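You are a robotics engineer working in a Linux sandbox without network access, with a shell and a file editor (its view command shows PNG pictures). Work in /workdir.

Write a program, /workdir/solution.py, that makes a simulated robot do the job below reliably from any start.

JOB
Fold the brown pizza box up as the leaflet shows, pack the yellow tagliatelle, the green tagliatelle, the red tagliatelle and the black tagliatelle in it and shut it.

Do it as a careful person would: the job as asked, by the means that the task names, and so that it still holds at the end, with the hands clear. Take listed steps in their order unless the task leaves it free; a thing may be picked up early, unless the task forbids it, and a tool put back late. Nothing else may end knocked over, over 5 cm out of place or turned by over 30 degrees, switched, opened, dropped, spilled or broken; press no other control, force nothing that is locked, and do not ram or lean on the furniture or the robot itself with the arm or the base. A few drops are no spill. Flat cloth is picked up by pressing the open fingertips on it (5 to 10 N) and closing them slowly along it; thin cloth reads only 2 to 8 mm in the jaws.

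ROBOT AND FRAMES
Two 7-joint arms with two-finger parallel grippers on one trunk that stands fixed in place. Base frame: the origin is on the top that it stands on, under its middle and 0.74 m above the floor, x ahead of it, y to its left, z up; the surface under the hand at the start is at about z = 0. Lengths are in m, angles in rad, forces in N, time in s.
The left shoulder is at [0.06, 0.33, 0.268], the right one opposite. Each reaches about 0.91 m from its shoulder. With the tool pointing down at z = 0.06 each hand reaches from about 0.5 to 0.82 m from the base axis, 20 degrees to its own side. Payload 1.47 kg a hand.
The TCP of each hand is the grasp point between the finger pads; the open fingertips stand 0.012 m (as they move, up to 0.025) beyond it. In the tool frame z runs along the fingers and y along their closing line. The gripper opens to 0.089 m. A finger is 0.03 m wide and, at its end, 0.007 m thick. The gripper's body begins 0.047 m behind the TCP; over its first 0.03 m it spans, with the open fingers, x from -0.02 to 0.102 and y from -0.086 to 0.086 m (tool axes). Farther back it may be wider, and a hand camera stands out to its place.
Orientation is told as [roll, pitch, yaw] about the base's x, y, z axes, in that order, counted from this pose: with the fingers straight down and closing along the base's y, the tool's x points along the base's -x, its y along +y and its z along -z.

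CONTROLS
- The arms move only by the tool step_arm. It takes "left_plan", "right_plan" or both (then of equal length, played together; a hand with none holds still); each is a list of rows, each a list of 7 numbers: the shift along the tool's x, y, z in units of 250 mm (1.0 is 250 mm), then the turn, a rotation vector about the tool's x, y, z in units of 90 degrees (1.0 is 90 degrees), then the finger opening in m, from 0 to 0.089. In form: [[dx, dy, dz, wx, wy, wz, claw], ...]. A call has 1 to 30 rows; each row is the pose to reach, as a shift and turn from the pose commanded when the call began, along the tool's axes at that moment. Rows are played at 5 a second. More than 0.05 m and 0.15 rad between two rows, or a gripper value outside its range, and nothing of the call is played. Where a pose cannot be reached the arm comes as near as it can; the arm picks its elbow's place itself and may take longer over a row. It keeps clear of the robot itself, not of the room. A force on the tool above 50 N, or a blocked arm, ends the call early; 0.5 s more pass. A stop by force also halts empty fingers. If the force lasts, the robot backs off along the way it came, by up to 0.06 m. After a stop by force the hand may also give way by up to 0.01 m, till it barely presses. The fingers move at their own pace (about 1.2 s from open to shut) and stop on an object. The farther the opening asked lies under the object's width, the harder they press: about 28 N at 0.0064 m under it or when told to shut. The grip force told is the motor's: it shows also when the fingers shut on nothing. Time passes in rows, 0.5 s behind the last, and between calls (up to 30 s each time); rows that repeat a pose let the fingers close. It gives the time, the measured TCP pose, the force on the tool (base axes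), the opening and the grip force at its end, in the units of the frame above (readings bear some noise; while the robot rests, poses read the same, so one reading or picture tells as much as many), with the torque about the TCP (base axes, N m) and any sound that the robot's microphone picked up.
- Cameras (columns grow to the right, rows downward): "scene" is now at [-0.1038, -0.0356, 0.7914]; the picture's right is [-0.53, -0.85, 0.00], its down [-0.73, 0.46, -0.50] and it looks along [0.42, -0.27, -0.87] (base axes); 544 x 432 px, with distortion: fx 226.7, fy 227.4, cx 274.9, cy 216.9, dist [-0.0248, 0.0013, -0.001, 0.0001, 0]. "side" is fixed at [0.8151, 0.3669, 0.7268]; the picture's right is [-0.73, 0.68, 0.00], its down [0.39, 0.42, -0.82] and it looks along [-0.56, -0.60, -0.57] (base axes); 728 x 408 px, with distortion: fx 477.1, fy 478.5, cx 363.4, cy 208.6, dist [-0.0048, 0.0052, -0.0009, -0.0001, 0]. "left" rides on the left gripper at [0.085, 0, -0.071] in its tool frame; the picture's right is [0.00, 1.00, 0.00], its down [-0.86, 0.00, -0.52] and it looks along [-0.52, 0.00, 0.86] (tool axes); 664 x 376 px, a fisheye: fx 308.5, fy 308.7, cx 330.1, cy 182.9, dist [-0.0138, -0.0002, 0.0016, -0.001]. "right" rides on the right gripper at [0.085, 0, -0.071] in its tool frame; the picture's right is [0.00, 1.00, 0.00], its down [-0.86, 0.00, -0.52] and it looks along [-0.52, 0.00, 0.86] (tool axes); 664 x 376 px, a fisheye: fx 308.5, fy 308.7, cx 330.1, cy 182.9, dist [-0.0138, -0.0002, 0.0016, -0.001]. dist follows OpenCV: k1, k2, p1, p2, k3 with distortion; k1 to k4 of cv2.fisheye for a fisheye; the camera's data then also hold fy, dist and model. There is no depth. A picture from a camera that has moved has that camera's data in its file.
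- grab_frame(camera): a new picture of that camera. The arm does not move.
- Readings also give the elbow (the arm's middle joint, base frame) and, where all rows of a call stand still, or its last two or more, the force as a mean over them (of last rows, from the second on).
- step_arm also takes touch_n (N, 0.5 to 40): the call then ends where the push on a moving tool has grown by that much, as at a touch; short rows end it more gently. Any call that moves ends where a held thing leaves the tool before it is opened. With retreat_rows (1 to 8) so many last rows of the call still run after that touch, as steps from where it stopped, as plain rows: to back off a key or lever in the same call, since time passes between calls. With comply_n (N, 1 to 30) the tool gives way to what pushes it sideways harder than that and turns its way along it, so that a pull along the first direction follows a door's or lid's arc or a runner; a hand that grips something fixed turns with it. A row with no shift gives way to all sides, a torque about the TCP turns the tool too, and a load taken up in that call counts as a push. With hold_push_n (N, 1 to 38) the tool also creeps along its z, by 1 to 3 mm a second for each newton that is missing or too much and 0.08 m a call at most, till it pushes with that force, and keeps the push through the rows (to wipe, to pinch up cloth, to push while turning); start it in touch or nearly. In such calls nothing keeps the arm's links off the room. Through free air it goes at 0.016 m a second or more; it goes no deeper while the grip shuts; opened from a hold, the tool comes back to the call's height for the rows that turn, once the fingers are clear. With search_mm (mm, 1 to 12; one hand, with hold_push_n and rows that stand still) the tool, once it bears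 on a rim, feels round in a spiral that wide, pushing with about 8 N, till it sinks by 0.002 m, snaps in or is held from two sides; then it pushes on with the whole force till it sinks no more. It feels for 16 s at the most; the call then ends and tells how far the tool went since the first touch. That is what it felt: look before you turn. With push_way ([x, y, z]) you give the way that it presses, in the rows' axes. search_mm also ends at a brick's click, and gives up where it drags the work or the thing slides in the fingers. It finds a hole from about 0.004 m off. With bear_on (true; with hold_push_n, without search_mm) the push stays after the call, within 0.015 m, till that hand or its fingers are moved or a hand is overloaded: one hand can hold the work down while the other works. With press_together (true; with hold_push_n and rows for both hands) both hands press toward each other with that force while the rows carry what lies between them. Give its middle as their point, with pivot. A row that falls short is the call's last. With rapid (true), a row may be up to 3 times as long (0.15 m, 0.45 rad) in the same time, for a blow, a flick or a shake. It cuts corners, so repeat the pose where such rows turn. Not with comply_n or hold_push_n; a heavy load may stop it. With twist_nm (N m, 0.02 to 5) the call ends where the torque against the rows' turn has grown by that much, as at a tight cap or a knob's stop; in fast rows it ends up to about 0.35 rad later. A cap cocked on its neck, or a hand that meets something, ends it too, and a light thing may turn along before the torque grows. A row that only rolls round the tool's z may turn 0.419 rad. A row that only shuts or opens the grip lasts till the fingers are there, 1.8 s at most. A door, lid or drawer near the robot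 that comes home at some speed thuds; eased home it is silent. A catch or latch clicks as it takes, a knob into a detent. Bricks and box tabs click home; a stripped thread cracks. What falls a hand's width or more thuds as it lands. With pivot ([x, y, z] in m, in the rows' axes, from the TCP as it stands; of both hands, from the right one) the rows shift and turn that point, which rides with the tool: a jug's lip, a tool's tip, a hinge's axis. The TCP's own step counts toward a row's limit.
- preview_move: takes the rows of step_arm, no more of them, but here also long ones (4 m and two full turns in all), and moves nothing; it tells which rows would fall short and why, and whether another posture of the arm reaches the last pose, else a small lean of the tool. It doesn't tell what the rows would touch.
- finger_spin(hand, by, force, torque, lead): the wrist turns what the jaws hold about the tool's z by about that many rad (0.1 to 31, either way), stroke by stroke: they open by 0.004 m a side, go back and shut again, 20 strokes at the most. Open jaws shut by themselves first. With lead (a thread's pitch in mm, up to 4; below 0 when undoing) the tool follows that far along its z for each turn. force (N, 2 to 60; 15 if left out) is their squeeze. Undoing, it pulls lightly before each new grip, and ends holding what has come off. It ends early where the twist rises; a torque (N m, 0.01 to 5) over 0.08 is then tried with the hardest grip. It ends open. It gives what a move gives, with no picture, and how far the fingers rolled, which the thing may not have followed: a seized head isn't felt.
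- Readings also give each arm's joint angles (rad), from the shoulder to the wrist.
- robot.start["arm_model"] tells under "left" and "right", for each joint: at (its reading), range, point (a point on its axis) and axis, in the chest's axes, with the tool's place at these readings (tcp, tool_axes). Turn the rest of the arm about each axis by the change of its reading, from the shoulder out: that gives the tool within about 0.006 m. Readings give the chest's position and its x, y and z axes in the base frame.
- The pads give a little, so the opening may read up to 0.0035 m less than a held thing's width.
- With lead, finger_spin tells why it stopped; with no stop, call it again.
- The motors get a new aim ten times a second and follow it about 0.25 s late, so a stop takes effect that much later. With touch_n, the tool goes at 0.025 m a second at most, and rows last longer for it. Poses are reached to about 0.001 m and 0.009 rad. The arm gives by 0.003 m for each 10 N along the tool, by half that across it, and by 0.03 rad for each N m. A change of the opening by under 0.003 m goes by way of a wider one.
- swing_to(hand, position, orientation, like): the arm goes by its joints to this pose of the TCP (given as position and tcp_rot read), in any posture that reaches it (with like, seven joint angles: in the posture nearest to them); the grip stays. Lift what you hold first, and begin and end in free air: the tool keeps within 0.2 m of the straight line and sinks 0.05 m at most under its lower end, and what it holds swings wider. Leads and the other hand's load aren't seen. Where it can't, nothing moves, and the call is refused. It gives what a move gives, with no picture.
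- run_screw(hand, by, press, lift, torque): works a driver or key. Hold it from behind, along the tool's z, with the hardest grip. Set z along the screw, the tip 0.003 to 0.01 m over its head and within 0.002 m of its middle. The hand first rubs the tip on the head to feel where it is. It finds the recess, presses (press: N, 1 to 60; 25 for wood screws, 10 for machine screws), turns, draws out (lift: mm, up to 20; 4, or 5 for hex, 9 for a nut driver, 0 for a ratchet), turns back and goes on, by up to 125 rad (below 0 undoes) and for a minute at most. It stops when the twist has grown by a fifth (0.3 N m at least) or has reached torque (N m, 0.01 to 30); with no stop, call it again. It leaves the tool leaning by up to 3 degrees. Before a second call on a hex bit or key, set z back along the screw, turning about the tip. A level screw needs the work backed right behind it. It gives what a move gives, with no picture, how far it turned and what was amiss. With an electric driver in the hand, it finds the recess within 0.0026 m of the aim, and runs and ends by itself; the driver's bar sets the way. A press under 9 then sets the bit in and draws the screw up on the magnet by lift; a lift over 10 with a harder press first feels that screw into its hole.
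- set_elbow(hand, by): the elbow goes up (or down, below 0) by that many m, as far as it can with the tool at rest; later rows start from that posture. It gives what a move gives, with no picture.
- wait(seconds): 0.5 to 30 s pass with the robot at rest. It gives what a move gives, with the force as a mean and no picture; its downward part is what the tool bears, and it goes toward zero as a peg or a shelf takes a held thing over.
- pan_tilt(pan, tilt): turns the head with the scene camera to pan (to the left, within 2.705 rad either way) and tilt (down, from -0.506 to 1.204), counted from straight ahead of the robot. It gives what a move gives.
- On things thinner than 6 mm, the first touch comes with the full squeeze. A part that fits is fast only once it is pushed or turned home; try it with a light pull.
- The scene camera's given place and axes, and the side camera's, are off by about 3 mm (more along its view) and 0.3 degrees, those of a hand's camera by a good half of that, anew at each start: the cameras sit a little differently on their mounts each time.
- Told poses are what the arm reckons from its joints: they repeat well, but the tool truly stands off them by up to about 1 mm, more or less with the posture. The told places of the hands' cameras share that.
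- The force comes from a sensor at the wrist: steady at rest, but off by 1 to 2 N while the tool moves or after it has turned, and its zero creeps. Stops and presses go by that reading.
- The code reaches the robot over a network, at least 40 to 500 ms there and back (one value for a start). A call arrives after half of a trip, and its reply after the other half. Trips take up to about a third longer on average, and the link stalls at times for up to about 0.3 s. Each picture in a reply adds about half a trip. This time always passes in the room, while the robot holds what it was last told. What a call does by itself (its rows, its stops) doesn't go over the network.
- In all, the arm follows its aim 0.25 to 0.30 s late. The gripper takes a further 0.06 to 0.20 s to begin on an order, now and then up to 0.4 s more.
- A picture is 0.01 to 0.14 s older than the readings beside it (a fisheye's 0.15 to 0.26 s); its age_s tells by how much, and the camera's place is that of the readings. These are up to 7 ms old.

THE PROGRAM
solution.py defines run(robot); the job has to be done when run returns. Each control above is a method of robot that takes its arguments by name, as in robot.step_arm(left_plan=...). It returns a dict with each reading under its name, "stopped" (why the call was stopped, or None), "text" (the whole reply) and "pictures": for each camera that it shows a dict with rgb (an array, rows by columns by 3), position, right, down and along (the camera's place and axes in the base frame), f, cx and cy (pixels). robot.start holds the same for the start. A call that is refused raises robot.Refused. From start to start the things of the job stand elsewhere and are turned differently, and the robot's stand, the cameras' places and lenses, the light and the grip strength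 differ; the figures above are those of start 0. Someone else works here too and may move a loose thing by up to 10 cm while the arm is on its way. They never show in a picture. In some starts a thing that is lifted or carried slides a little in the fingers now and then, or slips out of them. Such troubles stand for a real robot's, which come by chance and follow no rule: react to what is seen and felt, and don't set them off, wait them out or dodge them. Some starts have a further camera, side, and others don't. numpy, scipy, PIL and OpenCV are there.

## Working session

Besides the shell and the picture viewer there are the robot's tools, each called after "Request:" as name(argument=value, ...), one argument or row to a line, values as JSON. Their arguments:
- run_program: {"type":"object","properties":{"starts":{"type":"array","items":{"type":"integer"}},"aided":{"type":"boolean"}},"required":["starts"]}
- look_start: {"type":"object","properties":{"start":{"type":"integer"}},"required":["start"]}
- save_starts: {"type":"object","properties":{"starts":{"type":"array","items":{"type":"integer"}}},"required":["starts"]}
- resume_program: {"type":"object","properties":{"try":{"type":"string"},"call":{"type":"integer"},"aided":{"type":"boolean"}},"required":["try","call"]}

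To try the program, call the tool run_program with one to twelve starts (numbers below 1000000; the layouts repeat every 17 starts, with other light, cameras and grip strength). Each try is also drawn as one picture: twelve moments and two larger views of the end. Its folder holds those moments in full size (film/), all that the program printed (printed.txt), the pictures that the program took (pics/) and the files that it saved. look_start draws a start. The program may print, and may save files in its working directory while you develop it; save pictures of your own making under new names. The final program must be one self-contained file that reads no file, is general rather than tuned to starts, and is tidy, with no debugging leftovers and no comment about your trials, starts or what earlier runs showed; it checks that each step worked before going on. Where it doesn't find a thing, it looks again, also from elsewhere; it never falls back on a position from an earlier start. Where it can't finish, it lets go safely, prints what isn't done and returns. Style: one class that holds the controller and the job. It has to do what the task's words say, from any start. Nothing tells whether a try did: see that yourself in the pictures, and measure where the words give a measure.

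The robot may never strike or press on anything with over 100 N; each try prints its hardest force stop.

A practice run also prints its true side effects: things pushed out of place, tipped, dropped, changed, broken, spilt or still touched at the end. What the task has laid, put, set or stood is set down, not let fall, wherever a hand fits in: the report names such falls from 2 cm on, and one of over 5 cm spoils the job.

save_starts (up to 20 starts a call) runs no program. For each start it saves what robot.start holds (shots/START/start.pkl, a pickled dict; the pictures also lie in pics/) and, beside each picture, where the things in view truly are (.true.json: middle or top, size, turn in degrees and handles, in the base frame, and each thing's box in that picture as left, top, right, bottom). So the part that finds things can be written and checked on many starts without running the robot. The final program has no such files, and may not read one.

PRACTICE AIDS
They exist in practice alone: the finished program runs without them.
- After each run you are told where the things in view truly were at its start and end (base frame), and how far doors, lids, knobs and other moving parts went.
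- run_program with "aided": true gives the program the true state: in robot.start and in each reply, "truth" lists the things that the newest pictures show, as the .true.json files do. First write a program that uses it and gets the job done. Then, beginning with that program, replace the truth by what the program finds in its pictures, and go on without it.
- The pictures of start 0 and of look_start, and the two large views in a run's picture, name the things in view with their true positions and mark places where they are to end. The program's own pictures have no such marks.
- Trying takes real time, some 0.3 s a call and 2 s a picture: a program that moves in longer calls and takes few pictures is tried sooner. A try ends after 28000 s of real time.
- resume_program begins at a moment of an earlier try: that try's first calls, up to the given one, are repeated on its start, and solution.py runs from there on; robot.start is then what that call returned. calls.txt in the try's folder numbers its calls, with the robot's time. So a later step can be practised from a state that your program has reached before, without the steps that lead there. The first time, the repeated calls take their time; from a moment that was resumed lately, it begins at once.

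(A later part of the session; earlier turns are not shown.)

```bash
cd /workdir; cat src/a_head.py; cat src/g_run.py
```

```text
"""Folds a pizza box from its flat blank, packs four pasta nests in it and shuts it.

Lengths are in m. A pose is (TCP, tool axes, opening), a place on the table is (x, y, yaw), and the
box's folds are in degrees from flat. The box frame has its origin under the middle of the base,
y toward the lid and z up.
"""
import itertools
import re
from collections import Counter, namedtuple

import cv2
import numpy as np
from scipy import linalg, ndimage, sparse
from scipy.spatial.transform import Rotation

HANDS = ("left", "right")
OTHER = {"left": "right", "right": "left"}
X, Y, Z = np.eye(3)
HOME = np.zeros(3)
TOOL_DOWN = np.diag([-1.0, 1.0, -1.0])
WIDE = 0.0888
ELBOW_LIMIT = 2.95

CARD = 0.003
WALL_HEIGHT = 0.0565
HOLD_FORCE = 38
DWELL = 7
# Card springs back, so each kind of flap is bent to the first angle in order to rest at the second.
BENDS = {"side": (158, 88), "ear": (163, 84), "wing": (160, 91), "flap": (115, 66)}
STAGES = (("right side", "left side"),
          ("right front ear", "right back ear", "left back ear", "left front ear"),
          ("inner wall",),
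          ("right lid wing", "left lid wing", "lid flap"),
          ("back wall",),
          ("lid",))
RESTS = {name: {name: BENDS[name.split()[-1]][1]} for stage in STAGES for name in stage if name.split()[-1] in BENDS}
RESTS.update({"inner wall": {"front wall": 90, "wall top": 81, "inner wall": 99}, "back wall": {"back wall": 25},
              "lid": {"back wall": 88, "lid": 94, "lid flap": 86}})
EAR_SPLAY = (-5, -20, -33)
LID_LAG = -38
SLACK = {"side": 12, "ear": 15, "wing": 9, "flap": 15, "wall": 10, "top": 10, "lid": 8}
# What a step may have left behind.
FOLD_GUESSES = [{name: angle} for name in RESTS if name.split()[-1] in BENDS for angle in (0, 25, 45, 65, 85)]
FOLD_GUESSES += [{name: angle} for name in RESTS if "ear" in name for angle in (-20, -45, -70)]
FOLD_GUESSES += [{"back wall": angle} for angle in (0, 12, 25, 35)]
FOLD_GUESSES += [dict(zip(RESTS["inner wall"], angles))
                 for angles in ((0, 0, 0), (0, 0, 30), (10, 0, 50), (29, 1, 56), (48, 3, 66), (50, 40, 68), (90, 81, 99))]
FOLD_GUESSES += [dict(zip(RESTS["lid"], angles)) for angles in (
    *itertools.product((10, 25, 40, 55, 70), (-5, 15, 35, 55), (66,)), (88, 55, 66), (88, 75, 66), (88, 80, 0), (88, 85, 86), (88, 94, 86))]
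RIM_WEIGHT, PRIOR, EDGE_NOISE, MOUNT_DRIFT = 25, 60, 0.002, 0.15
CAMERAS = ("left", "right", "scene", "side")
LENS, LENS_TILT = np.array([0.085, 0, -0.071]), 0.544
LOOKOUTS = [(0.3, -0.42), (0.3, 0.2), (0.2, -0.12), (0.48, -0.3), (0.2, -0.6), (0.5, 0.1), (0.3, 0.4), (0.45, -0.55)]
HEADROOM = 0.29
MOUNT_DOUBT = np.outer([0.6, 0.6, 1, 1], [0.003, 0.003, 0.004, 0.005, 0.005, 0.005]).ravel()
FRONT_EDGE, FRONT_FLAP = np.array([0, -0.1534, 0]), 0.0526
ROLL_GRIPS = list(itertools.product((1, -1), (0, 0.35, -0.35)))
FLAP_TILTS = (0, -0.3, 0.3)
NEST_TILTS = (0, -0.3, 0.3, -0.55, 0.55)
TUCK_GRIPS = list(itertools.product((1, -1), (-0.5, -0.25, 0, 0.25, 0.5), (False, True)))
DRAG_SLIP = 1.27
EASY = 2.2
NEST_GRIP = 0.049
NEST_SPOTS = {"yellow": (0.039, 0.037), "green": (-0.039, 0.037), "red": (0.039, -0.037), "black": (-0.039, -0.037)}
NEST_RADIUS, NEST_HEIGHT, BOARD = 0.027, 0.021, 0.012
LEAFLET = (0.42, 0.193, 0.265)
LEAFLET_LEAN = np.radians(30)

# Tints (log of red and of blue over green), counted from the table's.
TINTS = {"table": (0, 0), "card": (0.33, -0.12), "paper": (0.18, 0.15), "floor": (0.24, 0.04), "tray": (-0.22, -0.08),
         "yellow": (0.36, -0.48), "green": (0.01, -0.38), "red": (0.9, -0.15)}

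# The map of the table top.
CELL = 0.01
MAP = np.stack(np.meshgrid(np.arange(-75, 105) * CELL, np.arange(-100, 100) * CELL, 0.0, indexing="ij"), -1)[:, :, 0]

# One of the hands plays one of the strokes while the other presses with one of the holds, if there are any.
# The sweep is where the card passes.
Task = namedtuple("Task", "strokes holds push sweep handicap hands", defaults=(0.0, HANDS))
Plan = namedtuple("Plan", "cost hand stroke goals hold", defaults=(None,))
Way = namedtuple("Way", "cost stroke posture balls")
# A view is a picture sorted into layers by colour. A sheet is what a view tells about one thing, laid on the table.
View = namedtuple("View", "camera picture layers weight")
Sheet = namedtuple("Sheet", "eye corner cell area rims", defaults=(None,))


class Hitch(Exception):
    """A step could not be carried through."""


def mirrored(points):
    return [(-x, y) for x, y in reversed(points)]


def symmetric(points):
    return points + mirrored(points)


def blank_panels():
    """The blank, lying flat: name -> (parent, point on the crease, way outward, outline)."""
    side = [(91.6, -93.2), (144.6, -93.2), (144.6, 93.2), (91.6, 93.2)]
    back_ear = [(94, 93.2), (142, 93.2), (142, 139), (129, 152), (94, 152)]
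    front_ear = [(x, -y) for x, y in reversed(back_ear)]
    wing = [(86.9, 155), (103, 159), (117, 170), (127, 187), (131, 205), (131, 306), (86.9, 324)]
    inner = [(33, -206), (33, -209), (68, -209), (68, -206), (87, -206), (87, -156.7)]
    panels = {
        "base": (None, (0, 0), X, symmetric([(91.6, -96.5), (91.6, 96.5)])),
        "front wall": ("base", (0, -96.5), -Y, symmetric([(91.6, -150.1), (91.6, -96.5)])),
        "wall top": ("front wall", (0, -150.1), -Y, symmetric([(87, -156.7), (87, -150.1)])),
        "inner wall": ("wall top", (0, -156.7), -Y, symmetric(inner)),
        "back wall": ("base", (0, 96.5), Y, symmetric([(91.6, 96.5), (91.6, 149.7)])),
        "lid": ("back wall", (0, 149.7), Y, symmetric([(86.9, 149.7), (86.9, 333)])),
        "lid flap": ("lid", (0, 333), Y, symmetric([(82, 333), (70, 377)])),
    }
    for name, sign, flip in (("right", 1, list), ("left", -1, mirrored)):
        panels[name + " side"] = ("base", (sign * 91.6, 0), sign * X, flip(side))
        panels[name + " front ear"] = (name + " side", (sign * 118, -93.2), -Y, flip(front_ear))
        panels[name + " back ear"] = (name + " side", (sign * 118, 93.2), Y, flip(back_ear))
        panels[name + " lid wing"] = ("lid", (sign * 86.9, 255), sign * X, flip(wing))

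    def metres(points):
        points = np.array(points, float) / 1000
        return np.concatenate([points, np.full(points.shape[:-1] + (1,), CARD / 2)], -1)

    return {name: (parent, metres(crease), out, metres(outline))
            for name, (parent, crease, out, outline) in panels.items()}


PANELS = blank_panels()
FOLDS = list(PANELS)[1:]

# The robot's fixed parts as capsules: both ends and the radius.
TRUNK = [((0, 0, 0), (0, 0, 0.01), 0.055), ((-0.08, 0, 0.08), (0.06, 0, 0.08), 0.03),
         ((0, 0, 0.1), (-0.1, 0, 0.75), 0.028), ((-0.1, -0.03, 0.78), (-0.1, 0.03, 0.78), 0.07)]


def unit(v):
    v = np.asarray(v, float)
    return v / np.linalg.norm(v, axis=-1, keepdims=True)


def dot(a, b):
    return np.sum(a * b, -1)


def apply(rot, v):
    return (rot @ np.asarray(v, float)[..., None])[..., 0]


def inverse(rot):
    return np.swapaxes(rot, -1, -2)


def wrap(angle):
    return (angle + np.pi) % (2 * np.pi) - np.pi


def turn(axis, angle):
    """Rotation matrices about unit axes; both arguments broadcast."""
    angle = np.asarray(angle, float)[..., None, None]
    cross = np.cross(np.asarray(axis, float)[..., None, :], -np.eye(3))
    return np.eye(3) + np.sin(angle) * cross + (1 - np.cos(angle)) * (cross @ cross)


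def angle_about(axis, a, b):
    return np.arctan2(dot(axis, np.cross(a, b)), dot(a, b) - dot(a, axis) * dot(b, axis))


def turns_meeting(axis, v, w, value):
    """Both angles t for which turn(axis, t) @ v has the given dot product with w (nan if none)."""
    along = dot(axis, v) * dot(axis, w)
    a, b = dot(v, w) - along, dot(np.cross(axis, v), w)
    with np.errstate(invalid="ignore", divide="ignore"):
        spread = np.arccos((value - along) / np.hypot(a, b))
    return np.arctan2(b, a) + np.stack([spread, -spread])


def upright(closing):
    """The tool's axes with the fingers straight down and closing along the given way."""
    return np.column_stack([np.cross(closing, -Z), closing, -Z])


def fingertip(gap):
    """How far the fingertips stand beyond the TCP at this opening."""
    return np.interp(gap, [0, 0.02, 0.04, 0.06, 0.075, 0.089], [0.0242, 0.025, 0.0239, 0.0208, 0.017, 0.012])


def tip_pose(point, rot, gap, finger=0):
    """The pose (TCP, axes, opening) that puts a fingertip's pad side, or the middle of both, at a point."""
    return np.asarray(point, float) - rot @ [0, finger * gap / 2, fingertip(gap)], rot, gap


def touching(point, normal, rot):
    """The pose in which the shut fingertips meet a surface with this normal at a point."""
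    return tip_pose(point + rot[:, :2] @ (np.tanh(6 * normal @ rot[:, :2]) * [0.015, 0.007]), rot, 0.0)


def raised(pose, by):
    return pose[0] + by * Z, pose[1], pose[2]


def placed(place, pose):
    """A pose given in the box frame, for the box at place (x, y, yaw)."""
    rot = turn(Z, place[2])
    return rot @ pose[0] + [place[0], place[1], 0], rot @ pose[1], pose[2]


def seen_from(place, points):
    """Points of the base frame in the frame of a place."""
    return (points - [place[0], place[1], 0]) @ turn(Z, place[2])


def between(poses, step, turn_step):
    """The poses that follow the first one, filled in so that no step is longer than given."""
    out = []
    for (p0, r0, _), (p1, r1, gap) in zip(poses, poses[1:]):
        spin = Rotation.from_matrix(r0.T @ r1).as_rotvec()
        count = max(1, int(np.ceil(max(np.linalg.norm(p1 - p0) / step, np.linalg.norm(spin) / turn_step) - 1e-6)))
        for share in np.arange(1, count + 1) / count:
            out.append((p0 + (p1 - p0) * share, r0 @ Rotation.from_rotvec(spin * share).as_matrix(), gap))
    return out


def panel_frames(place, folds):
    """Each panel's rotation and shift from the flat blank to the base frame."""
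    frames = {}
    for name, (parent, crease, out, _) in PANELS.items():
        if parent is None:
            frames[name] = turn(Z, place[2]), np.array([place[0], place[1], 0.0])
        else:
            rot, shift = frames[parent]
            bend = turn(np.cross(out, Z), np.radians(folds.get(name, 0.0)))
            frames[name] = rot @ bend, shift + rot @ (crease - bend @ crease)
    return frames


def outlines(place, folds):
    """Each panel's corners in the base frame."""
    return {name: PANELS[name][3] @ rot.T + shift for name, (rot, shift) in panel_frames(place, folds).items()}


def subdivided(outline, step):
    """Points along a closed outline, at most a step apart."""
    return np.vstack([np.linspace(a, b, int(np.linalg.norm(b - a) / step) + 1, endpoint=False)
                      for a, b in zip(outline, np.roll(outline, -1, 0))])


def box_gap(place, folds, points, radii, level=0.0):
    """The gap from each set of balls to a level over the table and to the panels that stand up."""
    distance = points[..., 2] - level
    for name, (rot, shift) in panel_frames(place, folds).items():
        outline = PANELS[name][3]
        if (outline @ rot.T + shift)[:, 2].max() > 0.015:
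            local = (points - shift) @ rot
            outside = local - np.clip(local, outline.min(0), outline.max(0))
            distance = np.minimum(distance, np.linalg.norm(outside, axis=-1))
    return (distance - radii).min(-1)


def leaflet_distance(place, points):
    """The distance to the wedge that the leaflet and its stand take up."""
    across, deep, high = np.moveaxis(seen_from(place, points), -1, 0)
    deep = deep + LEAFLET[1] / 2
    face = high * np.sin(LEAFLET_LEAN) - deep * np.cos(LEAFLET_LEAN)
    out = np.stack([np.abs(across) - LEAFLET[0] / 2, np.maximum(face, -deep),
                    np.maximum(high - LEAFLET[2], deep - LEAFLET[1])])
    return np.maximum(np.linalg.norm(np.maximum(out[:2], 0), axis=0) + np.minimum(out[:2].max(0), 0), out[2])


def sample(grid, points, cell=CELL):
    """Values at the given points of a grid that begins at the map's corner."""
    index = np.moveaxis((points - MAP[0, 0]) / cell, -1, 0)[:grid.ndim]
    return ndimage.map_coordinates(grid, index.reshape(grid.ndim, -1), order=1, mode="nearest").reshape(index.shape[1:])


def capsule_distance(points, a, b):
    a, span = np.asarray(a, float), np.subtract(b, a)
    share = np.clip((points - a) @ span / (span @ span), 0, 1)
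    return np.linalg.norm(points - a - share[..., None] * span, axis=-1)


def crowding(gap):
    """The cost of passing something at this distance."""
    return 2.0 * (np.maximum(0, 0.03 - gap) / 0.03) ** 2


def fairly_ranked(costs, groups):
    """The order of some costs, in which no group takes all the first ranks."""
    order = np.lexsort((costs, groups))
    rank = np.arange(len(order)) - np.searchsorted(groups[order], groups[order])
    return order[np.argsort(costs[order] + 0.15 * rank)]


def hand_balls(p, rot, gap):
    """Centres of the balls that cover a hand; their radii are HAND_RADII."""
    gap = np.broadcast_to(gap, p.shape[:-1])[..., None, None]
    local = HAND_BALLS[:, :3] + gap * HAND_BALLS[:, 3:6]
    return p[..., None, :] + local @ inverse(rot)


# Balls over a hand, in the tool frame: centre, its shift for each metre of opening, radius.
HAND_BALLS = np.array(
    [(0, s * 0.002, 0.010, 0, s * 0.5, -0.12, 0.014) for s in (1, -1)]
    + [(0, s * 0.008, -0.018, 0, s * 0.5, -0.12, 0.019) for s in (1, -1)]
    + [(0, s * 0.034, -0.052, 0, s * 0.37, -0.08, 0.021) for s in (1, -1)]
    + [(0, s * 0.022, -0.082, 0, 0, 0, 0.037) for s in (1, -1)]
    + [(0, 0, z, 0, 0, 0, 0.046) for z in (-0.12, -0.16, -0.2)]
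    + [(0.089, 0, -0.08, 0, 0, 0, 0.026), (0.055, 0, -0.1, 0, 0, 0, 0.018)])
HAND_RADII = HAND_BALLS[:, 6]
FINGER_BALLS = np.array(list(itertools.product((-0.009, 0.009), (-1, 1), (-0.005, -0.017, -0.029, -0.041))))

    # ---- the job ----

    def is_folded(self, name):
        return all(self.folds[key] > angle - SLACK[key.split()[-1]] for key, angle in RESTS[name].items())

    def took(self, name):
        """Looks whether a step has taken, and more thoroughly if it seems not to or if it is the last one."""
        self.look("after")
        if name == "lid" or not self.is_folded(name):
            self.inspect()
        if not self.is_folded(name):
            return False
        self.folds.update(RESTS[name])
        self.touched = set()
        return True

    def fold(self, names, later):
        """Does the steps of one stage, the handiest first, and does again those that didn't take."""
        for _ in range(len(names) + 6):
            try:
                name, task, plans = self.make_room([name for name in names if name not in self.done], later)
                if self.do_step(name, task, plans) and self.took(name):
                    self.done.append(name)
            except Hitch as hitch:
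                self.log("HITCH", hitch)
                self.retreat()
                self.inspect()
            if set(names) <= set(self.done):
                return
        raise Hitch("could not fold the " + " and the ".join(name for name in names if name not in self.done))

    def pack(self, colour):
        """Sets a nest down in the box; one that fell or that lies badly is taken up again."""
        if colour not in self.nests:
            self.seek_nest(colour, self.views("scene"))
        for _ in range(8):
            try:
                self.make_room([colour], STAGES[-1])
                self.put(colour, *self.pick(colour))
                set_down = True
            except Hitch as hitch:
                self.log("HITCH", hitch)
                self.retreat()
                set_down = False
            self.seek_nest(colour, self.look("packed"))
            if set_down and np.abs(seen_from(self.place, self.nests[colour])).max() < 0.055:
                self.done.append(colour)
                return
        raise Hitch(f"could not pack the {colour} tagliatelle")

    def run(self):
        try:
            self.survey()
            for names, later in zip(STAGES[:-1], STAGES[1:]):
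                self.fold(names, later)
            for colour in NEST_SPOTS:
                self.pack(colour)
            self.fold(STAGES[-1], ())
            print("The box is folded, packed and shut.")
        except Hitch as hitch:
            self.retreat()
            print(f"Not finished: {hitch}.")
```

```bash
cd /workdir; cat src/b_kin.py; cat src/c_core.py
```

```text
def read_arm(start, hand):
    """An arm's joint axes at its first posture, and balls that cover its links."""
    model, chest = start["arm_model"][hand], np.array(start["chest position"])
    point, axis = np.array(model["point"]) + chest, unit(model["axis"])
    shoulder, upper, elbow, wrist = point[0], point[2], point[3], point[4]
    forearm = wrist + axis[4] * dot(elbow - wrist, axis[4])
    flange = point[6] + axis[6] * dot(wrist - point[6], axis[6])
    balls = [(0, shoulder + s * 0.045 * axis[1], 0.055) for s in (1, -1)]
    balls += [(2, shoulder + (upper - shoulder) * s, 0.064) for s in (0.3, 0.5, 0.7, 0.9)]
    balls += [(3, elbow + s * 0.04 * axis[3], 0.056) for s in (1, -1)]
    balls += [(3, forearm + (wrist - forearm) * s, 0.055) for s in (0.1, 0.28, 0.46, 0.64, 0.82)]
    balls += [(4, wrist + s * 0.035 * axis[5], 0.046) for s in (1, -1)] + [(5, flange, 0.048)]
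    u, _, v = np.linalg.svd(np.array(model["tool_axes"]).T)
    link, centre, radius = (np.array(column) for column in zip(*balls))
    limits = np.array(model["range"])
    limits[3, 1] = min(limits[3, 1], ELBOW_LIMIT)
    return {"at": np.array(model["at"]), "range": limits, "point": point, "axis": axis,
            "tcp": np.array(model["tcp"]) + chest, "rot": u @ v, "link": link, "centre": centre,
            "radius": np.r_[radius, HAND_RADII], "berth": np.r_[radius + 0.035 * (link < 3), HAND_RADII]}


def forward(arm, q):
    """The TCP, the tool's axes, the links' balls and the Jacobian at joint angles q."""
    rot, shift, balls, axes, points = np.eye(3), np.zeros(3), [], [], []
    for j in range(7):
        step = turn(arm["axis"][j], q[..., j] - arm["at"][j])
        shift = shift + apply(rot, arm["point"][j] - step @ arm["point"][j])
        rot = rot @ step
        axes.append(rot @ arm["axis"][j])
        points.append(rot @ arm["point"][j] + shift)
        balls.append(arm["centre"][arm["link"] == j] @ inverse(rot) + shift[..., None, :])
    tcp, axes = rot @ arm["tcp"] + shift, np.stack(axes, -2)
    lever = np.cross(axes, tcp[..., None, :] - np.stack(points, -2))
    return tcp, rot @ arm["rot"], np.concatenate(balls, -2), inverse(np.concatenate([lever, axes], -1))


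def backward(arm, p, rot, last):
    """The four postures that reach a pose with the last joint at a given angle (nan where there is none)."""
    a, shoulder, elbow, wrist = arm["axis"], arm["point"][0], arm["point"][3], arm["point"][4]
    r7 = rot @ arm["rot"].T
    r6 = r7 @ turn(a[6], arm["at"][6] - last)
    reach = p + r7 @ (arm["point"][6] - arm["tcp"]) + r6 @ (wrist - arm["point"][6]) - shoulder
    fore, upper = wrist - elbow, elbow - shoulder
    d4 = turns_meeting(a[3], fore, upper, (dot(reach, reach) - fore @ fore - upper @ upper) / 2)[0]
    r4 = turn(a[3], d4)
    aimed = turn(unit(unit(reach) + unit(upper + r4 @ fore)), np.pi)
    r3 = turn(unit(reach), turns_meeting(unit(reach), aimed @ r4 @ a[4], r6 @ a[5], 0.0)) @ aimed
    d2 = turns_meeting(a[1], a[2], a[0], (r3 @ a[2]) @ a[0])
    r2 = turn(a[1], d2)
    d1 = angle_about(a[0], r2 @ a[2], r3 @ a[2])
    d3 = angle_about(a[2], a[1], inverse(turn(a[0], d1) @ r2) @ r3 @ a[1])
    rest = inverse(r3 @ r4) @ r6
    d5, d6 = angle_about(a[4], a[5], rest @ a[5]), -angle_about(a[5], a[4], inverse(rest) @ a[4])
    q = np.stack(np.broadcast_arrays(d1, d2, d3, d4, d5, d6, last - arm["at"][6]), -1) + arm["at"]
    middle = arm["range"].mean(1)
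    return (wrap(q - middle) + middle).reshape(4, *q.shape[2:])


def follow(arm, q, p, rot):
    """The posture in which the arm arrives at a nearby pose, moving its joints as little as it can."""
    for _ in range(3):
        tcp, now, _, jacobian = forward(arm, q)
        error = np.concatenate([p - tcp, Rotation.from_matrix(rot @ inverse(now)).as_rotvec()], -1)
        square = jacobian @ inverse(jacobian) + 1e-5 * np.eye(6)
        q = q + np.clip(apply(inverse(jacobian), np.linalg.solve(square, error[..., None])[..., 0]), -0.6, 0.6)
    return q


def gaps_between(a, a_radii, b, b_radii):
    """The least gap between each set of balls in a (n, balls, 3) and each in b (m, balls, 3)."""
    flat_a, flat_b = a.reshape(-1, 3).astype("f4"), b.reshape(-1, 3).astype("f4")
    square = dot(flat_a, flat_a)[:, None] + dot(flat_b, flat_b) - 2 * flat_a @ flat_b.T
    gap = np.sqrt(np.maximum(square, 0)).reshape(len(a), -1, len(b), b.shape[1]) - b_radii.astype("f4")
    return (gap.min(3) - a_radii[:, None]).min(1)


def swing_time(path):
    return sum(1 + np.abs(b - a).max() for a, b in zip(path, path[1:]))


class PizzaBoxJob:
    """Drives both arms: looks, plans their postures, folds the box, packs it and shuts it."""

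    def __init__(self, robot):
        self.robot = robot
        self.now = robot.start
        self.arms = {hand: read_arm(robot.start, hand) for hand in HANDS}
        self.aim = {hand: self.pose(hand) for hand in HANDS}
        self.vias = {}
        self.shunned = [np.full(7, np.inf)]
        self.heard = ""
        self.place, self.leaflet, self.clutter, self.odds, self.room = HOME, None, None, None, None
        self.table = np.array([0, 0, 0, 1, self.arms["left"]["point"][0, 1] + 0.12])
        self.folds = dict.fromkeys(PANELS, 0.0)
        self.nests = {}
        self.tints = {}
        self.mounts, self.mount_doubt = np.zeros_like(MOUNT_DOUBT), np.diag(MOUNT_DOUBT ** 2)
        self.bent, self.touched = set(), set()
        self.done, self.tries = [], Counter()

    # ---- readings and plain moves ----

    def pose(self, hand):
        rot = Rotation.from_euler("xyz", self.now[hand + "_tcp_rot"]).as_matrix() @ TOOL_DOWN
        return np.array(self.now[hand + "_position"]), rot, float(np.clip(self.now[hand + "_opening"], 0, WIDE))

    def tip(self, hand):
        p, rot, gap = self.pose(hand)
        return p + rot[:, 2] * fingertip(gap)

    def joints(self, hand):
        return np.array(self.now[hand + "_joint angles"])

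    def force(self, hand):
        return np.array(self.now[hand + "_contact_force"])

    def try_move(self, hand, poses, step=0.04, turn_step=0.14, **options):
        """Plays a path of poses with one hand; tells whether it ran to its end."""
        path = between([self.aim[hand], *poses], step, turn_step)
        while path:
            p0, r0, _ = self.aim[hand]
            part = path[:30]
            rows = [[*(r0.T @ (p - p0) / 0.25).tolist(),
                     *(Rotation.from_matrix(r0.T @ rot).as_rotvec() / (np.pi / 2)).tolist(), float(gap)]
                    for p, rot, gap in part]
            self.now = self.robot.step_arm(**{hand + "_plan": rows}, **options)
            self.heard += self.now["text"]
            stopped = self.now["stopped"] or ""
            if not stopped and "out of reach" not in self.now["text"]:
                self.aim[hand] = part[-1]
                path = path[30:]
                continue
            self.log("STOP", hand, stopped[:11] + stopped[28:90], [line[-40:] for line in self.now["text"].split("\n") if "reach" in line], "F", self.force(hand).round(), "at", self.tip(hand), "from", (1000 * (self.pose(hand)[0] - p0)).round(), "to", (1000 * (part[-1][0] - p0)).round(), stopped[8:22], when="as was asked" not in stopped)
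            row = re.search(r"row (\d+)", stopped)
            row = min(int(row[1]), len(part)) if row else len(part)
            self.aim[hand] = (*self.pose(hand)[:2], part[row - 1][2])
            if "measured one" in stopped:
                self.aim[OTHER[hand]] = (*self.pose(OTHER[hand])[:2], self.aim[OTHER[hand]][2])
            if "left the tool" not in stopped:
                return False
            path = between([self.aim[hand], *path[row - 1:]], step * 1.01, turn_step * 1.01)
        return True

    def move(self, hand, poses, **options):
        if not self.try_move(hand, poses, **options):
            raise Hitch(f"the {hand} arm was stopped")

    def shift(self, hand, by, **options):
        self.move(hand, [(self.aim[hand][0] + by, *self.aim[hand][1:])], **options)

    def grip(self, hand, gap):
        self.try_move(hand, [(*self.aim[hand][:2], gap)])

    def wait(self, seconds):
        self.now = self.robot.wait(seconds=seconds)

    def swing(self, hand, q, halvings=2):
        """Takes an arm to a posture by its joints; where the robot refuses that, in shorter stretches or by rows."""
        p, rot = forward(self.arms[hand], q)[:2]
        angles = Rotation.from_matrix(rot @ TOOL_DOWN).as_euler("xyz")
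        try:
            self.now = self.robot.swing_to(hand=hand, position=p.tolist(), orientation=angles.tolist(), like=q.tolist())
        except self.robot.Refused as refusal:
            self.trace("REFUSED", hand, halvings, self.joints(hand), q, self.joints(OTHER[hand]), refusal)
            if halvings:
                return all(self.swing(hand, via, halvings - 1) for via in ((self.joints(hand) + q) / 2, q))
            self.log("BY ROWS", hand)
            poses = zip(*forward(self.arms[hand], np.linspace(self.joints(hand), q, 5)[1:])[:2])
            return (self.try_move(hand, [(*pose, self.aim[hand][2]) for pose in poses], step=0.025)
                    and np.abs(self.joints(hand) - q).max() < 0.4)
        self.aim[hand] = (*(self.pose(hand)[:2] if self.now["stopped"] else (p, rot)), self.aim[hand][2])
        self.log("SWING", hand, self.now["stopped"], self.joints(hand) - q, self.force(hand), when=self.now["stopped"] or np.abs(self.joints(hand) - q).max() > 0.15)
        return not self.now["stopped"] and np.abs(self.joints(hand) - q).max() < 0.4

    def retreat(self):
        """Sets down or lets go of what the hands hold, and takes them up out of the box."""
        for hand in HANDS:
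            if self.holds_nest(hand):
                fall = self.tip(hand)[2]
                self.try_move(hand, [raised(self.aim[hand], -fall)], step=0.01, touch_n=4)
            if self.now[hand + "_grasp_force"] > 2 and self.now[hand + "_opening"] > 0.002:
                self.grip(hand, min(self.now[hand + "_opening"] + 0.015, WIDE))
            rise = 0.11 - self.tip(hand)[2]
            if rise > 0.01:
                self.try_move(hand, [raised(self.aim[hand], 0.01), raised(self.aim[hand], rise)], step=0.02)

    # ---- keeping clear ----

    def fixed_parts(self):
        """The camera mast and the arms' columns, as capsules."""
        return TRUNK + [(arm["point"][0] * [1, 1, 0], arm["point"][0], 0.07) for arm in self.arms.values()]

    def fixed_distance(self, points):
        return np.min([capsule_distance(points, a, b) - radius for a, b, radius in self.fixed_parts()], 0)

    def wall_distance(self, points):
        """The distance to the wall at the table's left end."""
        return self.table[4] + 0.02 - seen_from(self.table, points)[..., 1]

    def table_margin(self, points):
        """How far inside the table's edges some points lie."""
        return (self.table[3:] - np.abs(seen_from(self.table, points)[..., :2])).min(-1)

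    def map_room(self):
        """Charts the distance to what the arms must not touch; till the leaflet is found, that is all that is low."""
        points = MAP[::2, ::2, None] + np.arange(42)[:, None] * 2 * CELL * Z
        things = points[..., 2] - HEADROOM if self.leaflet is None else leaflet_distance(self.leaflet, points)
        self.room, self.vias = np.min([self.fixed_distance(points), self.wall_distance(points), things], 0), {}

    def room_gap(self, points, radii):
        """The gap from each set of balls to the leaflet, the wall, the camera mast and the arms' columns."""
        return (sample(self.room, points, 2 * CELL) - radii).min(-1)

    def balls(self, hand, q, gap):
        p, rot, links, _ = forward(self.arms[hand], q)
        return np.concatenate([links, hand_balls(p, rot, gap)], -2)

    def arm_gap(self, hand, balls):
        """The gap from an arm to the room and to its own upper parts."""
        radii = self.arms[hand]["radius"]
        gap = self.room_gap(balls[..., 4:, :], radii[4:])
        gap = np.minimum(gap, (self.wall_distance(balls[..., 2:4, :]) - radii[2:4]).min(-1))
        inner = np.linalg.norm(balls[..., :5, None, :] - balls[..., None, 13:, :], axis=-1)
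        return np.minimum(gap, (inner - radii[:5, None] - radii[13:]).min((-1, -2)) - 0.012)

    def joint_room(self, hand, q):
        low, high = self.arms[hand]["range"].T
        shunned = np.abs(q[..., None, :] - self.shunned).max(-1).min(-1) < 0.25
        return np.minimum(q - low, high - q).min(-1) * ~shunned

    def postures(self, hand, strokes, keep=40, handicap=0.0):
        """The best ways for an arm to play any one of several paths, each with the balls that it sweeps."""
        arm = self.arms[hand]
        keys = np.unique(np.linspace(0, len(strokes[0]) - 1, 8).round().astype(int))
        p, rot, gap = (np.array([[stroke[k][i] for k in keys] for stroke in strokes]) for i in range(3))
        handicap = np.broadcast_to(handicap, len(strokes))
        able = np.flatnonzero(self.room_gap(hand_balls(p, rot, gap), HAND_RADII).min(1) > 0)
        q = backward(arm, p[able, 0, None], rot[able, 0, None], np.linspace(-2.85, 2.85, 20))
        which = np.broadcast_to(able[:, None], q.shape[:-1]).ravel()
        q = q.reshape(-1, 7)
        good = (self.joint_room(hand, q) > 0.1) & (np.abs(q[:, 1]) < 1.25) & (np.abs(q[:, 2]) < 1.9)
        which, q = which[good], q[good]
        if not len(which):
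            return []
        oddness = (0.15 * np.abs(q - self.joints(hand)).max(1) + 1.2 * (np.cos(q[:, 4]) < 0) + 0.15 * q[:, 2] ** 2
                   + handicap[which])
        order = fairly_ranked(oddness + 0.3 * np.abs(np.sin(q[:, 4])), which)[:max(500, 4 * keep)]
        which, oddness, path = which[order], oddness[order], [q[order]]
        for k in range(1, len(keys)):
            path.append(follow(arm, path[-1], p[which, k], rot[which, k]))
        path = np.stack(path, 1)
        tcp, axes, links, _ = forward(arm, path)
        balls = np.concatenate([links, hand_balls(tcp, axes, gap[which])], -2)
        clear, room = self.arm_gap(hand, balls).min(1), self.joint_room(hand, path).min(1)
        good = (clear > 0) & (room > 0.08) & (np.linalg.norm(tcp - p[which], axis=-1).max(1) < 0.002)
        straight_wrist = np.maximum(0, 0.3 - np.abs(path[:, :, 5]).min(1)) + 0.3 * (np.ptp(np.sign(path[:, :, 5]), axis=1) > 0)
        cost = (oddness + crowding(clear) + 4 * np.maximum(0, 0.25 - room) + 2.5 * straight_wrist
                + 0.15 * np.abs(np.diff(path, axis=1)).max(2).sum(1) + 0.3 * np.abs(np.sin(path[:, :, 4])).mean(1))
        order = np.flatnonzero(good)[fairly_ranked(cost[good], which[good])][:keep]
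        return [Way(cost[k], which[k], path[k, 0], balls[k].reshape(-1, 3)) for k in order]

    def pair_gaps(self, hand, balls, other_balls):
        """The gaps between each set of balls that one arm sweeps and each that the other one sweeps."""
        a, b = np.array(balls), np.array(other_balls)
        return gaps_between(a, np.resize(self.arms[hand]["berth"], a.shape[1]),
                            b, np.resize(self.arms[OTHER[hand]]["berth"], b.shape[1]))

    def posture_gap(self, hand, q, other):
        """The gap from an arm in each posture q to everything, while the other arm stands at other."""
        balls, radii = self.balls(hand, q, self.aim[hand][2]), self.arms[hand]["radius"]
        apart = self.pair_gaps(hand, balls.reshape(-1, len(radii), 3), [self.balls(OTHER[hand], other, self.aim[OTHER[hand]][2])])
        gap = np.minimum(self.arm_gap(hand, balls), box_gap(self.place, self.folds, balls, radii, 0.03) - 0.005)
        return np.minimum(gap, apart.reshape(gap.shape))

    def can_swing(self, hand, start, end, other):
        """Tells for pairs of postures whether the joints may go straight from one to the other."""
        start, end = np.broadcast_arrays(np.atleast_2d(start), np.atleast_2d(end))
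        share = np.linspace(0, 1, 16)
        q = start[:, None] + (end - start)[:, None] * share[:, None]
        gap, tcp = self.posture_gap(hand, q, other), forward(self.arms[hand], q)[0]
        allowed = np.minimum(gap[:, :1] + 0.1 * share, gap[:, -1:] + 0.1 * (1 - share)) - 0.002
        stray = np.linalg.norm(tcp - tcp[:, :1] - (tcp[:, -1:] - tcp[:, :1]) * share[:, None], axis=-1).max(1)
        sink = np.minimum(tcp[:, 0, 2], tcp[:, -1, 2]) - tcp[..., 2].min(1)
        return (stray < 0.18) & (sink < 0.04) & (gap >= np.minimum(allowed, 0.015)).all(1)

    def via_postures(self, hand):
        """Postures in free air that a swing may pass through, the most natural ones first."""
        if hand not in self.vias:
            shoulder, rng = self.arms[hand]["point"][0], np.random.default_rng(1)
            inward, strokes = -np.sign(shoulder[1]), []
            for _ in range(110):
                reach, bearing = rng.uniform(0.22, 0.45), inward * rng.uniform(-0.7, 1.3)
                point = shoulder * [1, 1, 0] + [reach * np.cos(bearing), reach * np.sin(bearing), rng.uniform(0.14, 0.38)]
                strokes.append([(point, turn(Z, rng.uniform(-np.pi, np.pi)) @ TOOL_DOWN, WIDE)])
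            q = np.array([way.posture for way in self.postures(hand, strokes, keep=10000)])
            q = q[self.arm_gap(hand, self.balls(hand, q, WIDE)) > 0.025]
            oddness = np.abs(q[:, 2]) + np.abs(q[:, 4])
            chosen, apart = [], np.full(len(q), 10.0)
            for _ in range(120):
                chosen.append(np.argmax(apart / (1 + oddness)))
                apart = np.minimum(apart, np.linalg.norm(q - q[chosen[-1]], axis=1))
            self.vias[hand] = q[chosen]
        return self.vias[hand]

    def escapes(self, hand, q):
        """Postures into which an arm comes from q by taking its tool up and away from its own column."""
        arm = self.arms[hand]
        p, rot = forward(arm, q)[:2]
        radial = (p - arm["point"][0]) * [1, 1, 0]
        up, out, swivel = np.array(list(itertools.product((0.08, 0.2), (0, 0.12), (-0.9, -0.4, 0, 0.4, 0.9)))).T
        q = np.tile(q, (len(up), 1))
        for share in (0.5, 1):
            spin = turn(Z, share * swivel)
            q = follow(arm, q, p - radial + apply(spin, radial + share * out[:, None] * unit(radial)) + share * up[:, None] * Z,
                       spin @ rot)
        return q

    def route(self, hand, start, end, other, rounds):
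        """The postures to swing through from start to end, or None: grows a tree from either end."""
        if np.abs(end - start).max() < 0.01:
            return []
        if self.posture_gap(hand, end, other) < -0.001:
            return None
        if self.can_swing(hand, start, end, other)[0]:
            return [end]
        rng, trees, tried = np.random.default_rng(2), [[[start]], [[end]]], set()
        for attempt in range(rounds + 1):
            for tree in trees:
                tips = np.array([branch[-1] for branch in tree])
                if attempt == 0:
                    q = self.escapes(hand, tips[0])
                else:
                    roots = rng.integers(len(tips), size=80 * (attempt > 1))
                    q = np.vstack([self.via_postures(hand)[attempt % 2::2], tips[roots] + rng.normal(0, 0.35, (len(roots), 7))])
                q = q[(self.joint_room(hand, q) > 0.1) & (self.posture_gap(hand, q, other) > 0.015)]
                apart = np.abs(q[:, None] - tips).max(2)
                q, apart = q[apart.min(1) > 0], apart[apart.min(1) > 0]
                if len(q):
                    good = self.can_swing(hand, tips[apart.argmin(1)], q, other)
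                    tree += [tree[k] + [node] for k, node in zip(apart.argmin(1)[good], q[good])]
            tips = [np.array([branch[-1] for branch in tree]) for tree in trees]
            effort = [np.array([swing_time(branch) for branch in tree]) for tree in trees]
            apart = np.abs(tips[0][:, None] - tips[1]).max(2)
            total = effort[0][:, None] + effort[1] + 2 * apart + (apart > 0)
            pairs = [pair for pair in zip(*np.unravel_index(np.argsort(total, None), total.shape)) if pair not in tried][:100]
            tried.update(pairs)
            if pairs:
                a, b = np.transpose(pairs)
                for k in np.flatnonzero(self.can_swing(hand, tips[0][a], tips[1][b], other))[:1]:
                    return self.shortened(hand, trees[0][a[k]] + trees[1][b[k]][::-1], other)
        return None

    def shortened(self, hand, path, other):
        out, at = [], 0
        while at < len(path) - 1:
            good = self.can_swing(hand, path[at], path[at + 1:], other)
            good[0] = True
            at += 1 + np.flatnonzero(good)[-1]
            out.append(path[at])
        return out

    def waiting_postures(self, hand, swept):
        """Postures, handiest first, in which an arm is clear of the balls that the other one sweeps."""
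        q = np.vstack([self.joints(hand), self.via_postures(hand)])
        balls, radii = self.balls(hand, q, self.aim[hand][2]), self.arms[hand]["radius"]
        gap = self.pair_gaps(hand, balls, [swept])[:, 0]
        gap[1:] = np.minimum(gap[1:], box_gap(self.place, self.folds, balls[1:], radii))
        cost = np.abs(q - q[0]).max(1) - 12 * np.minimum(gap, 0.15)
        cost[1:] += 2 + np.abs(q[1:, 2]) + np.abs(q[1:, 4])
        return q[gap > 0.02][np.argsort(cost[gap > 0.02])]

    def schedule(self, goals):
        """An order of swings that takes the arms to their goal postures, or None."""
        start = {hand: self.joints(hand) for hand in HANDS}
        direct = [[(hand, goals[hand]), (OTHER[hand], goals[OTHER[hand]])] for hand in HANDS]
        aside = {}
        for hand in HANDS:
            sweep = np.linspace(start[OTHER[hand]], goals[OTHER[hand]], 6)
            aside[hand] = self.waiting_postures(hand, self.balls(OTHER[hand], sweep, WIDE).reshape(-1, 3))[:3]
        one_aside = [[(hand, aside[hand][k]), *order] for k in range(3) for hand, order in zip(HANDS[::-1], direct)
                     if k < len(aside[hand])]
        both_aside = [[first[0], second[0], *order] for first, second in itertools.permutations(one_aside[:2])
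                      for order in direct]
        for orders, rounds in ((direct, 1), (one_aside[:2], 1), (one_aside[2:], 1), (direct, 4), (one_aside[:2], 4),
                               (both_aside, 4)):
            found = [swings for swings in (self.swings_for(order, start, rounds) for order in orders) if swings is not None]
            if found:
                return min(found, key=lambda swings: sum(
                    swing_time([start[hand]] + [q for h, q in swings if h == hand]) for hand in HANDS))
        return None

    def swings_for(self, order, start, rounds):
        at, swings = dict(start), []
        for hand, q in order:
            route = self.route(hand, at[hand], q, at[OTHER[hand]], rounds)
            if route is None:
                return None
            swings += [(hand, via) for via in route]
            at[hand] = q
        return swings

    def arrange(self, goals, gaps, swings=None):
        """Swings the arms to their goal postures and sets their openings; tells whether that worked."""
        for hand, gap in gaps.items():
            if gap < self.aim[hand][2] - 0.003:
                self.grip(hand, gap)
        swings = self.schedule(goals) if swings is None else swings
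        self.log("NO ROUTE", when=swings is None)
        if swings is None:
            return False
        for hand, q in swings:
            if not self.swing(hand, q):
                self.shunned += [q, goals[hand]]
                return False
        for hand, gap in gaps.items():
            if gap > self.aim[hand][2] + 0.003:
                self.grip(hand, gap)
        return True

    def solo_plans(self, strokes, hands=HANDS, handicap=0.0):
        """Plans, best first, to play one of the strokes with one hand while the other one keeps out of the way."""
        plans = []
        for hand in hands:
            for way in self.postures(hand, strokes, 6, handicap):
                for rest in self.waiting_postures(OTHER[hand], way.balls)[:1]:
                    shift = np.abs(rest - self.joints(OTHER[hand])).max()
                    plans.append(Plan(way.cost + 0.15 * shift + 0.2 * (shift > 0), hand, way.stroke,
                                      {hand: way.posture, OTHER[hand]: rest}))
        return self.varied(plans)

    def task_plans(self, place, task):
        """Plans, best first, to do a task on the box at a place."""
        def there(paths):
            return [[placed(place, pose) for pose in path] for path in paths]

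        strokes, holds, plans = there(task.strokes), there(task.holds), []
        if not holds:
            return self.solo_plans(strokes, task.hands, task.handicap[:, 0])
        sweep = self.sweep_cost(place, task)
        for hand in task.hands if sweep < np.inf else ():
            ways = self.postures(hand, strokes, 24, task.handicap.min(1))
            props = self.postures(OTHER[hand], holds, 240 // len(holds[0])) if ways else []
            if not props:
                continue
            gaps = self.pair_gaps(hand, [way.balls for way in ways], [way.balls for way in props])
            cost = (task.handicap - task.handicap.min(1, keepdims=True))[np.ix_([w.stroke for w in ways], [w.stroke for w in props])]
            cost += np.add.outer([way.cost for way in ways], [way.cost for way in props]) + sweep
            cost = np.where(gaps > 0, cost + crowding(gaps), np.inf)
            pairs = {*enumerate(cost.argmin(1)), *zip(cost.argmin(0), itertools.count())}
            plans += [Plan(cost[i, j], hand, ways[i].stroke, {hand: ways[i].posture, OTHER[hand]: props[j].posture},
                           props[j].stroke) for i, j in pairs if cost[i, j] < np.inf]
        return self.varied(plans)

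    def varied(self, plans, count=5):
        """The best few plans that differ in the arms' postures."""
        chosen = []
        for plan in sorted(plans, key=lambda plan: plan.cost):
            if len(chosen) < count and all(max(np.abs(plan.goals[hand] - other.goals[hand]).max() for hand in HANDS) > 0.7
                                           for other in chosen):
                chosen.append(plan)
        return chosen

    def routable(self, plans, limit=np.inf):
        """The plans from the first one on that costs less than the limit and whose postures the arms can get to."""
        for k, plan in enumerate(plans[:3]):
            if plan.cost < limit and self.schedule(plan.goals) is not None:
                return plans[k:]
        return []
```

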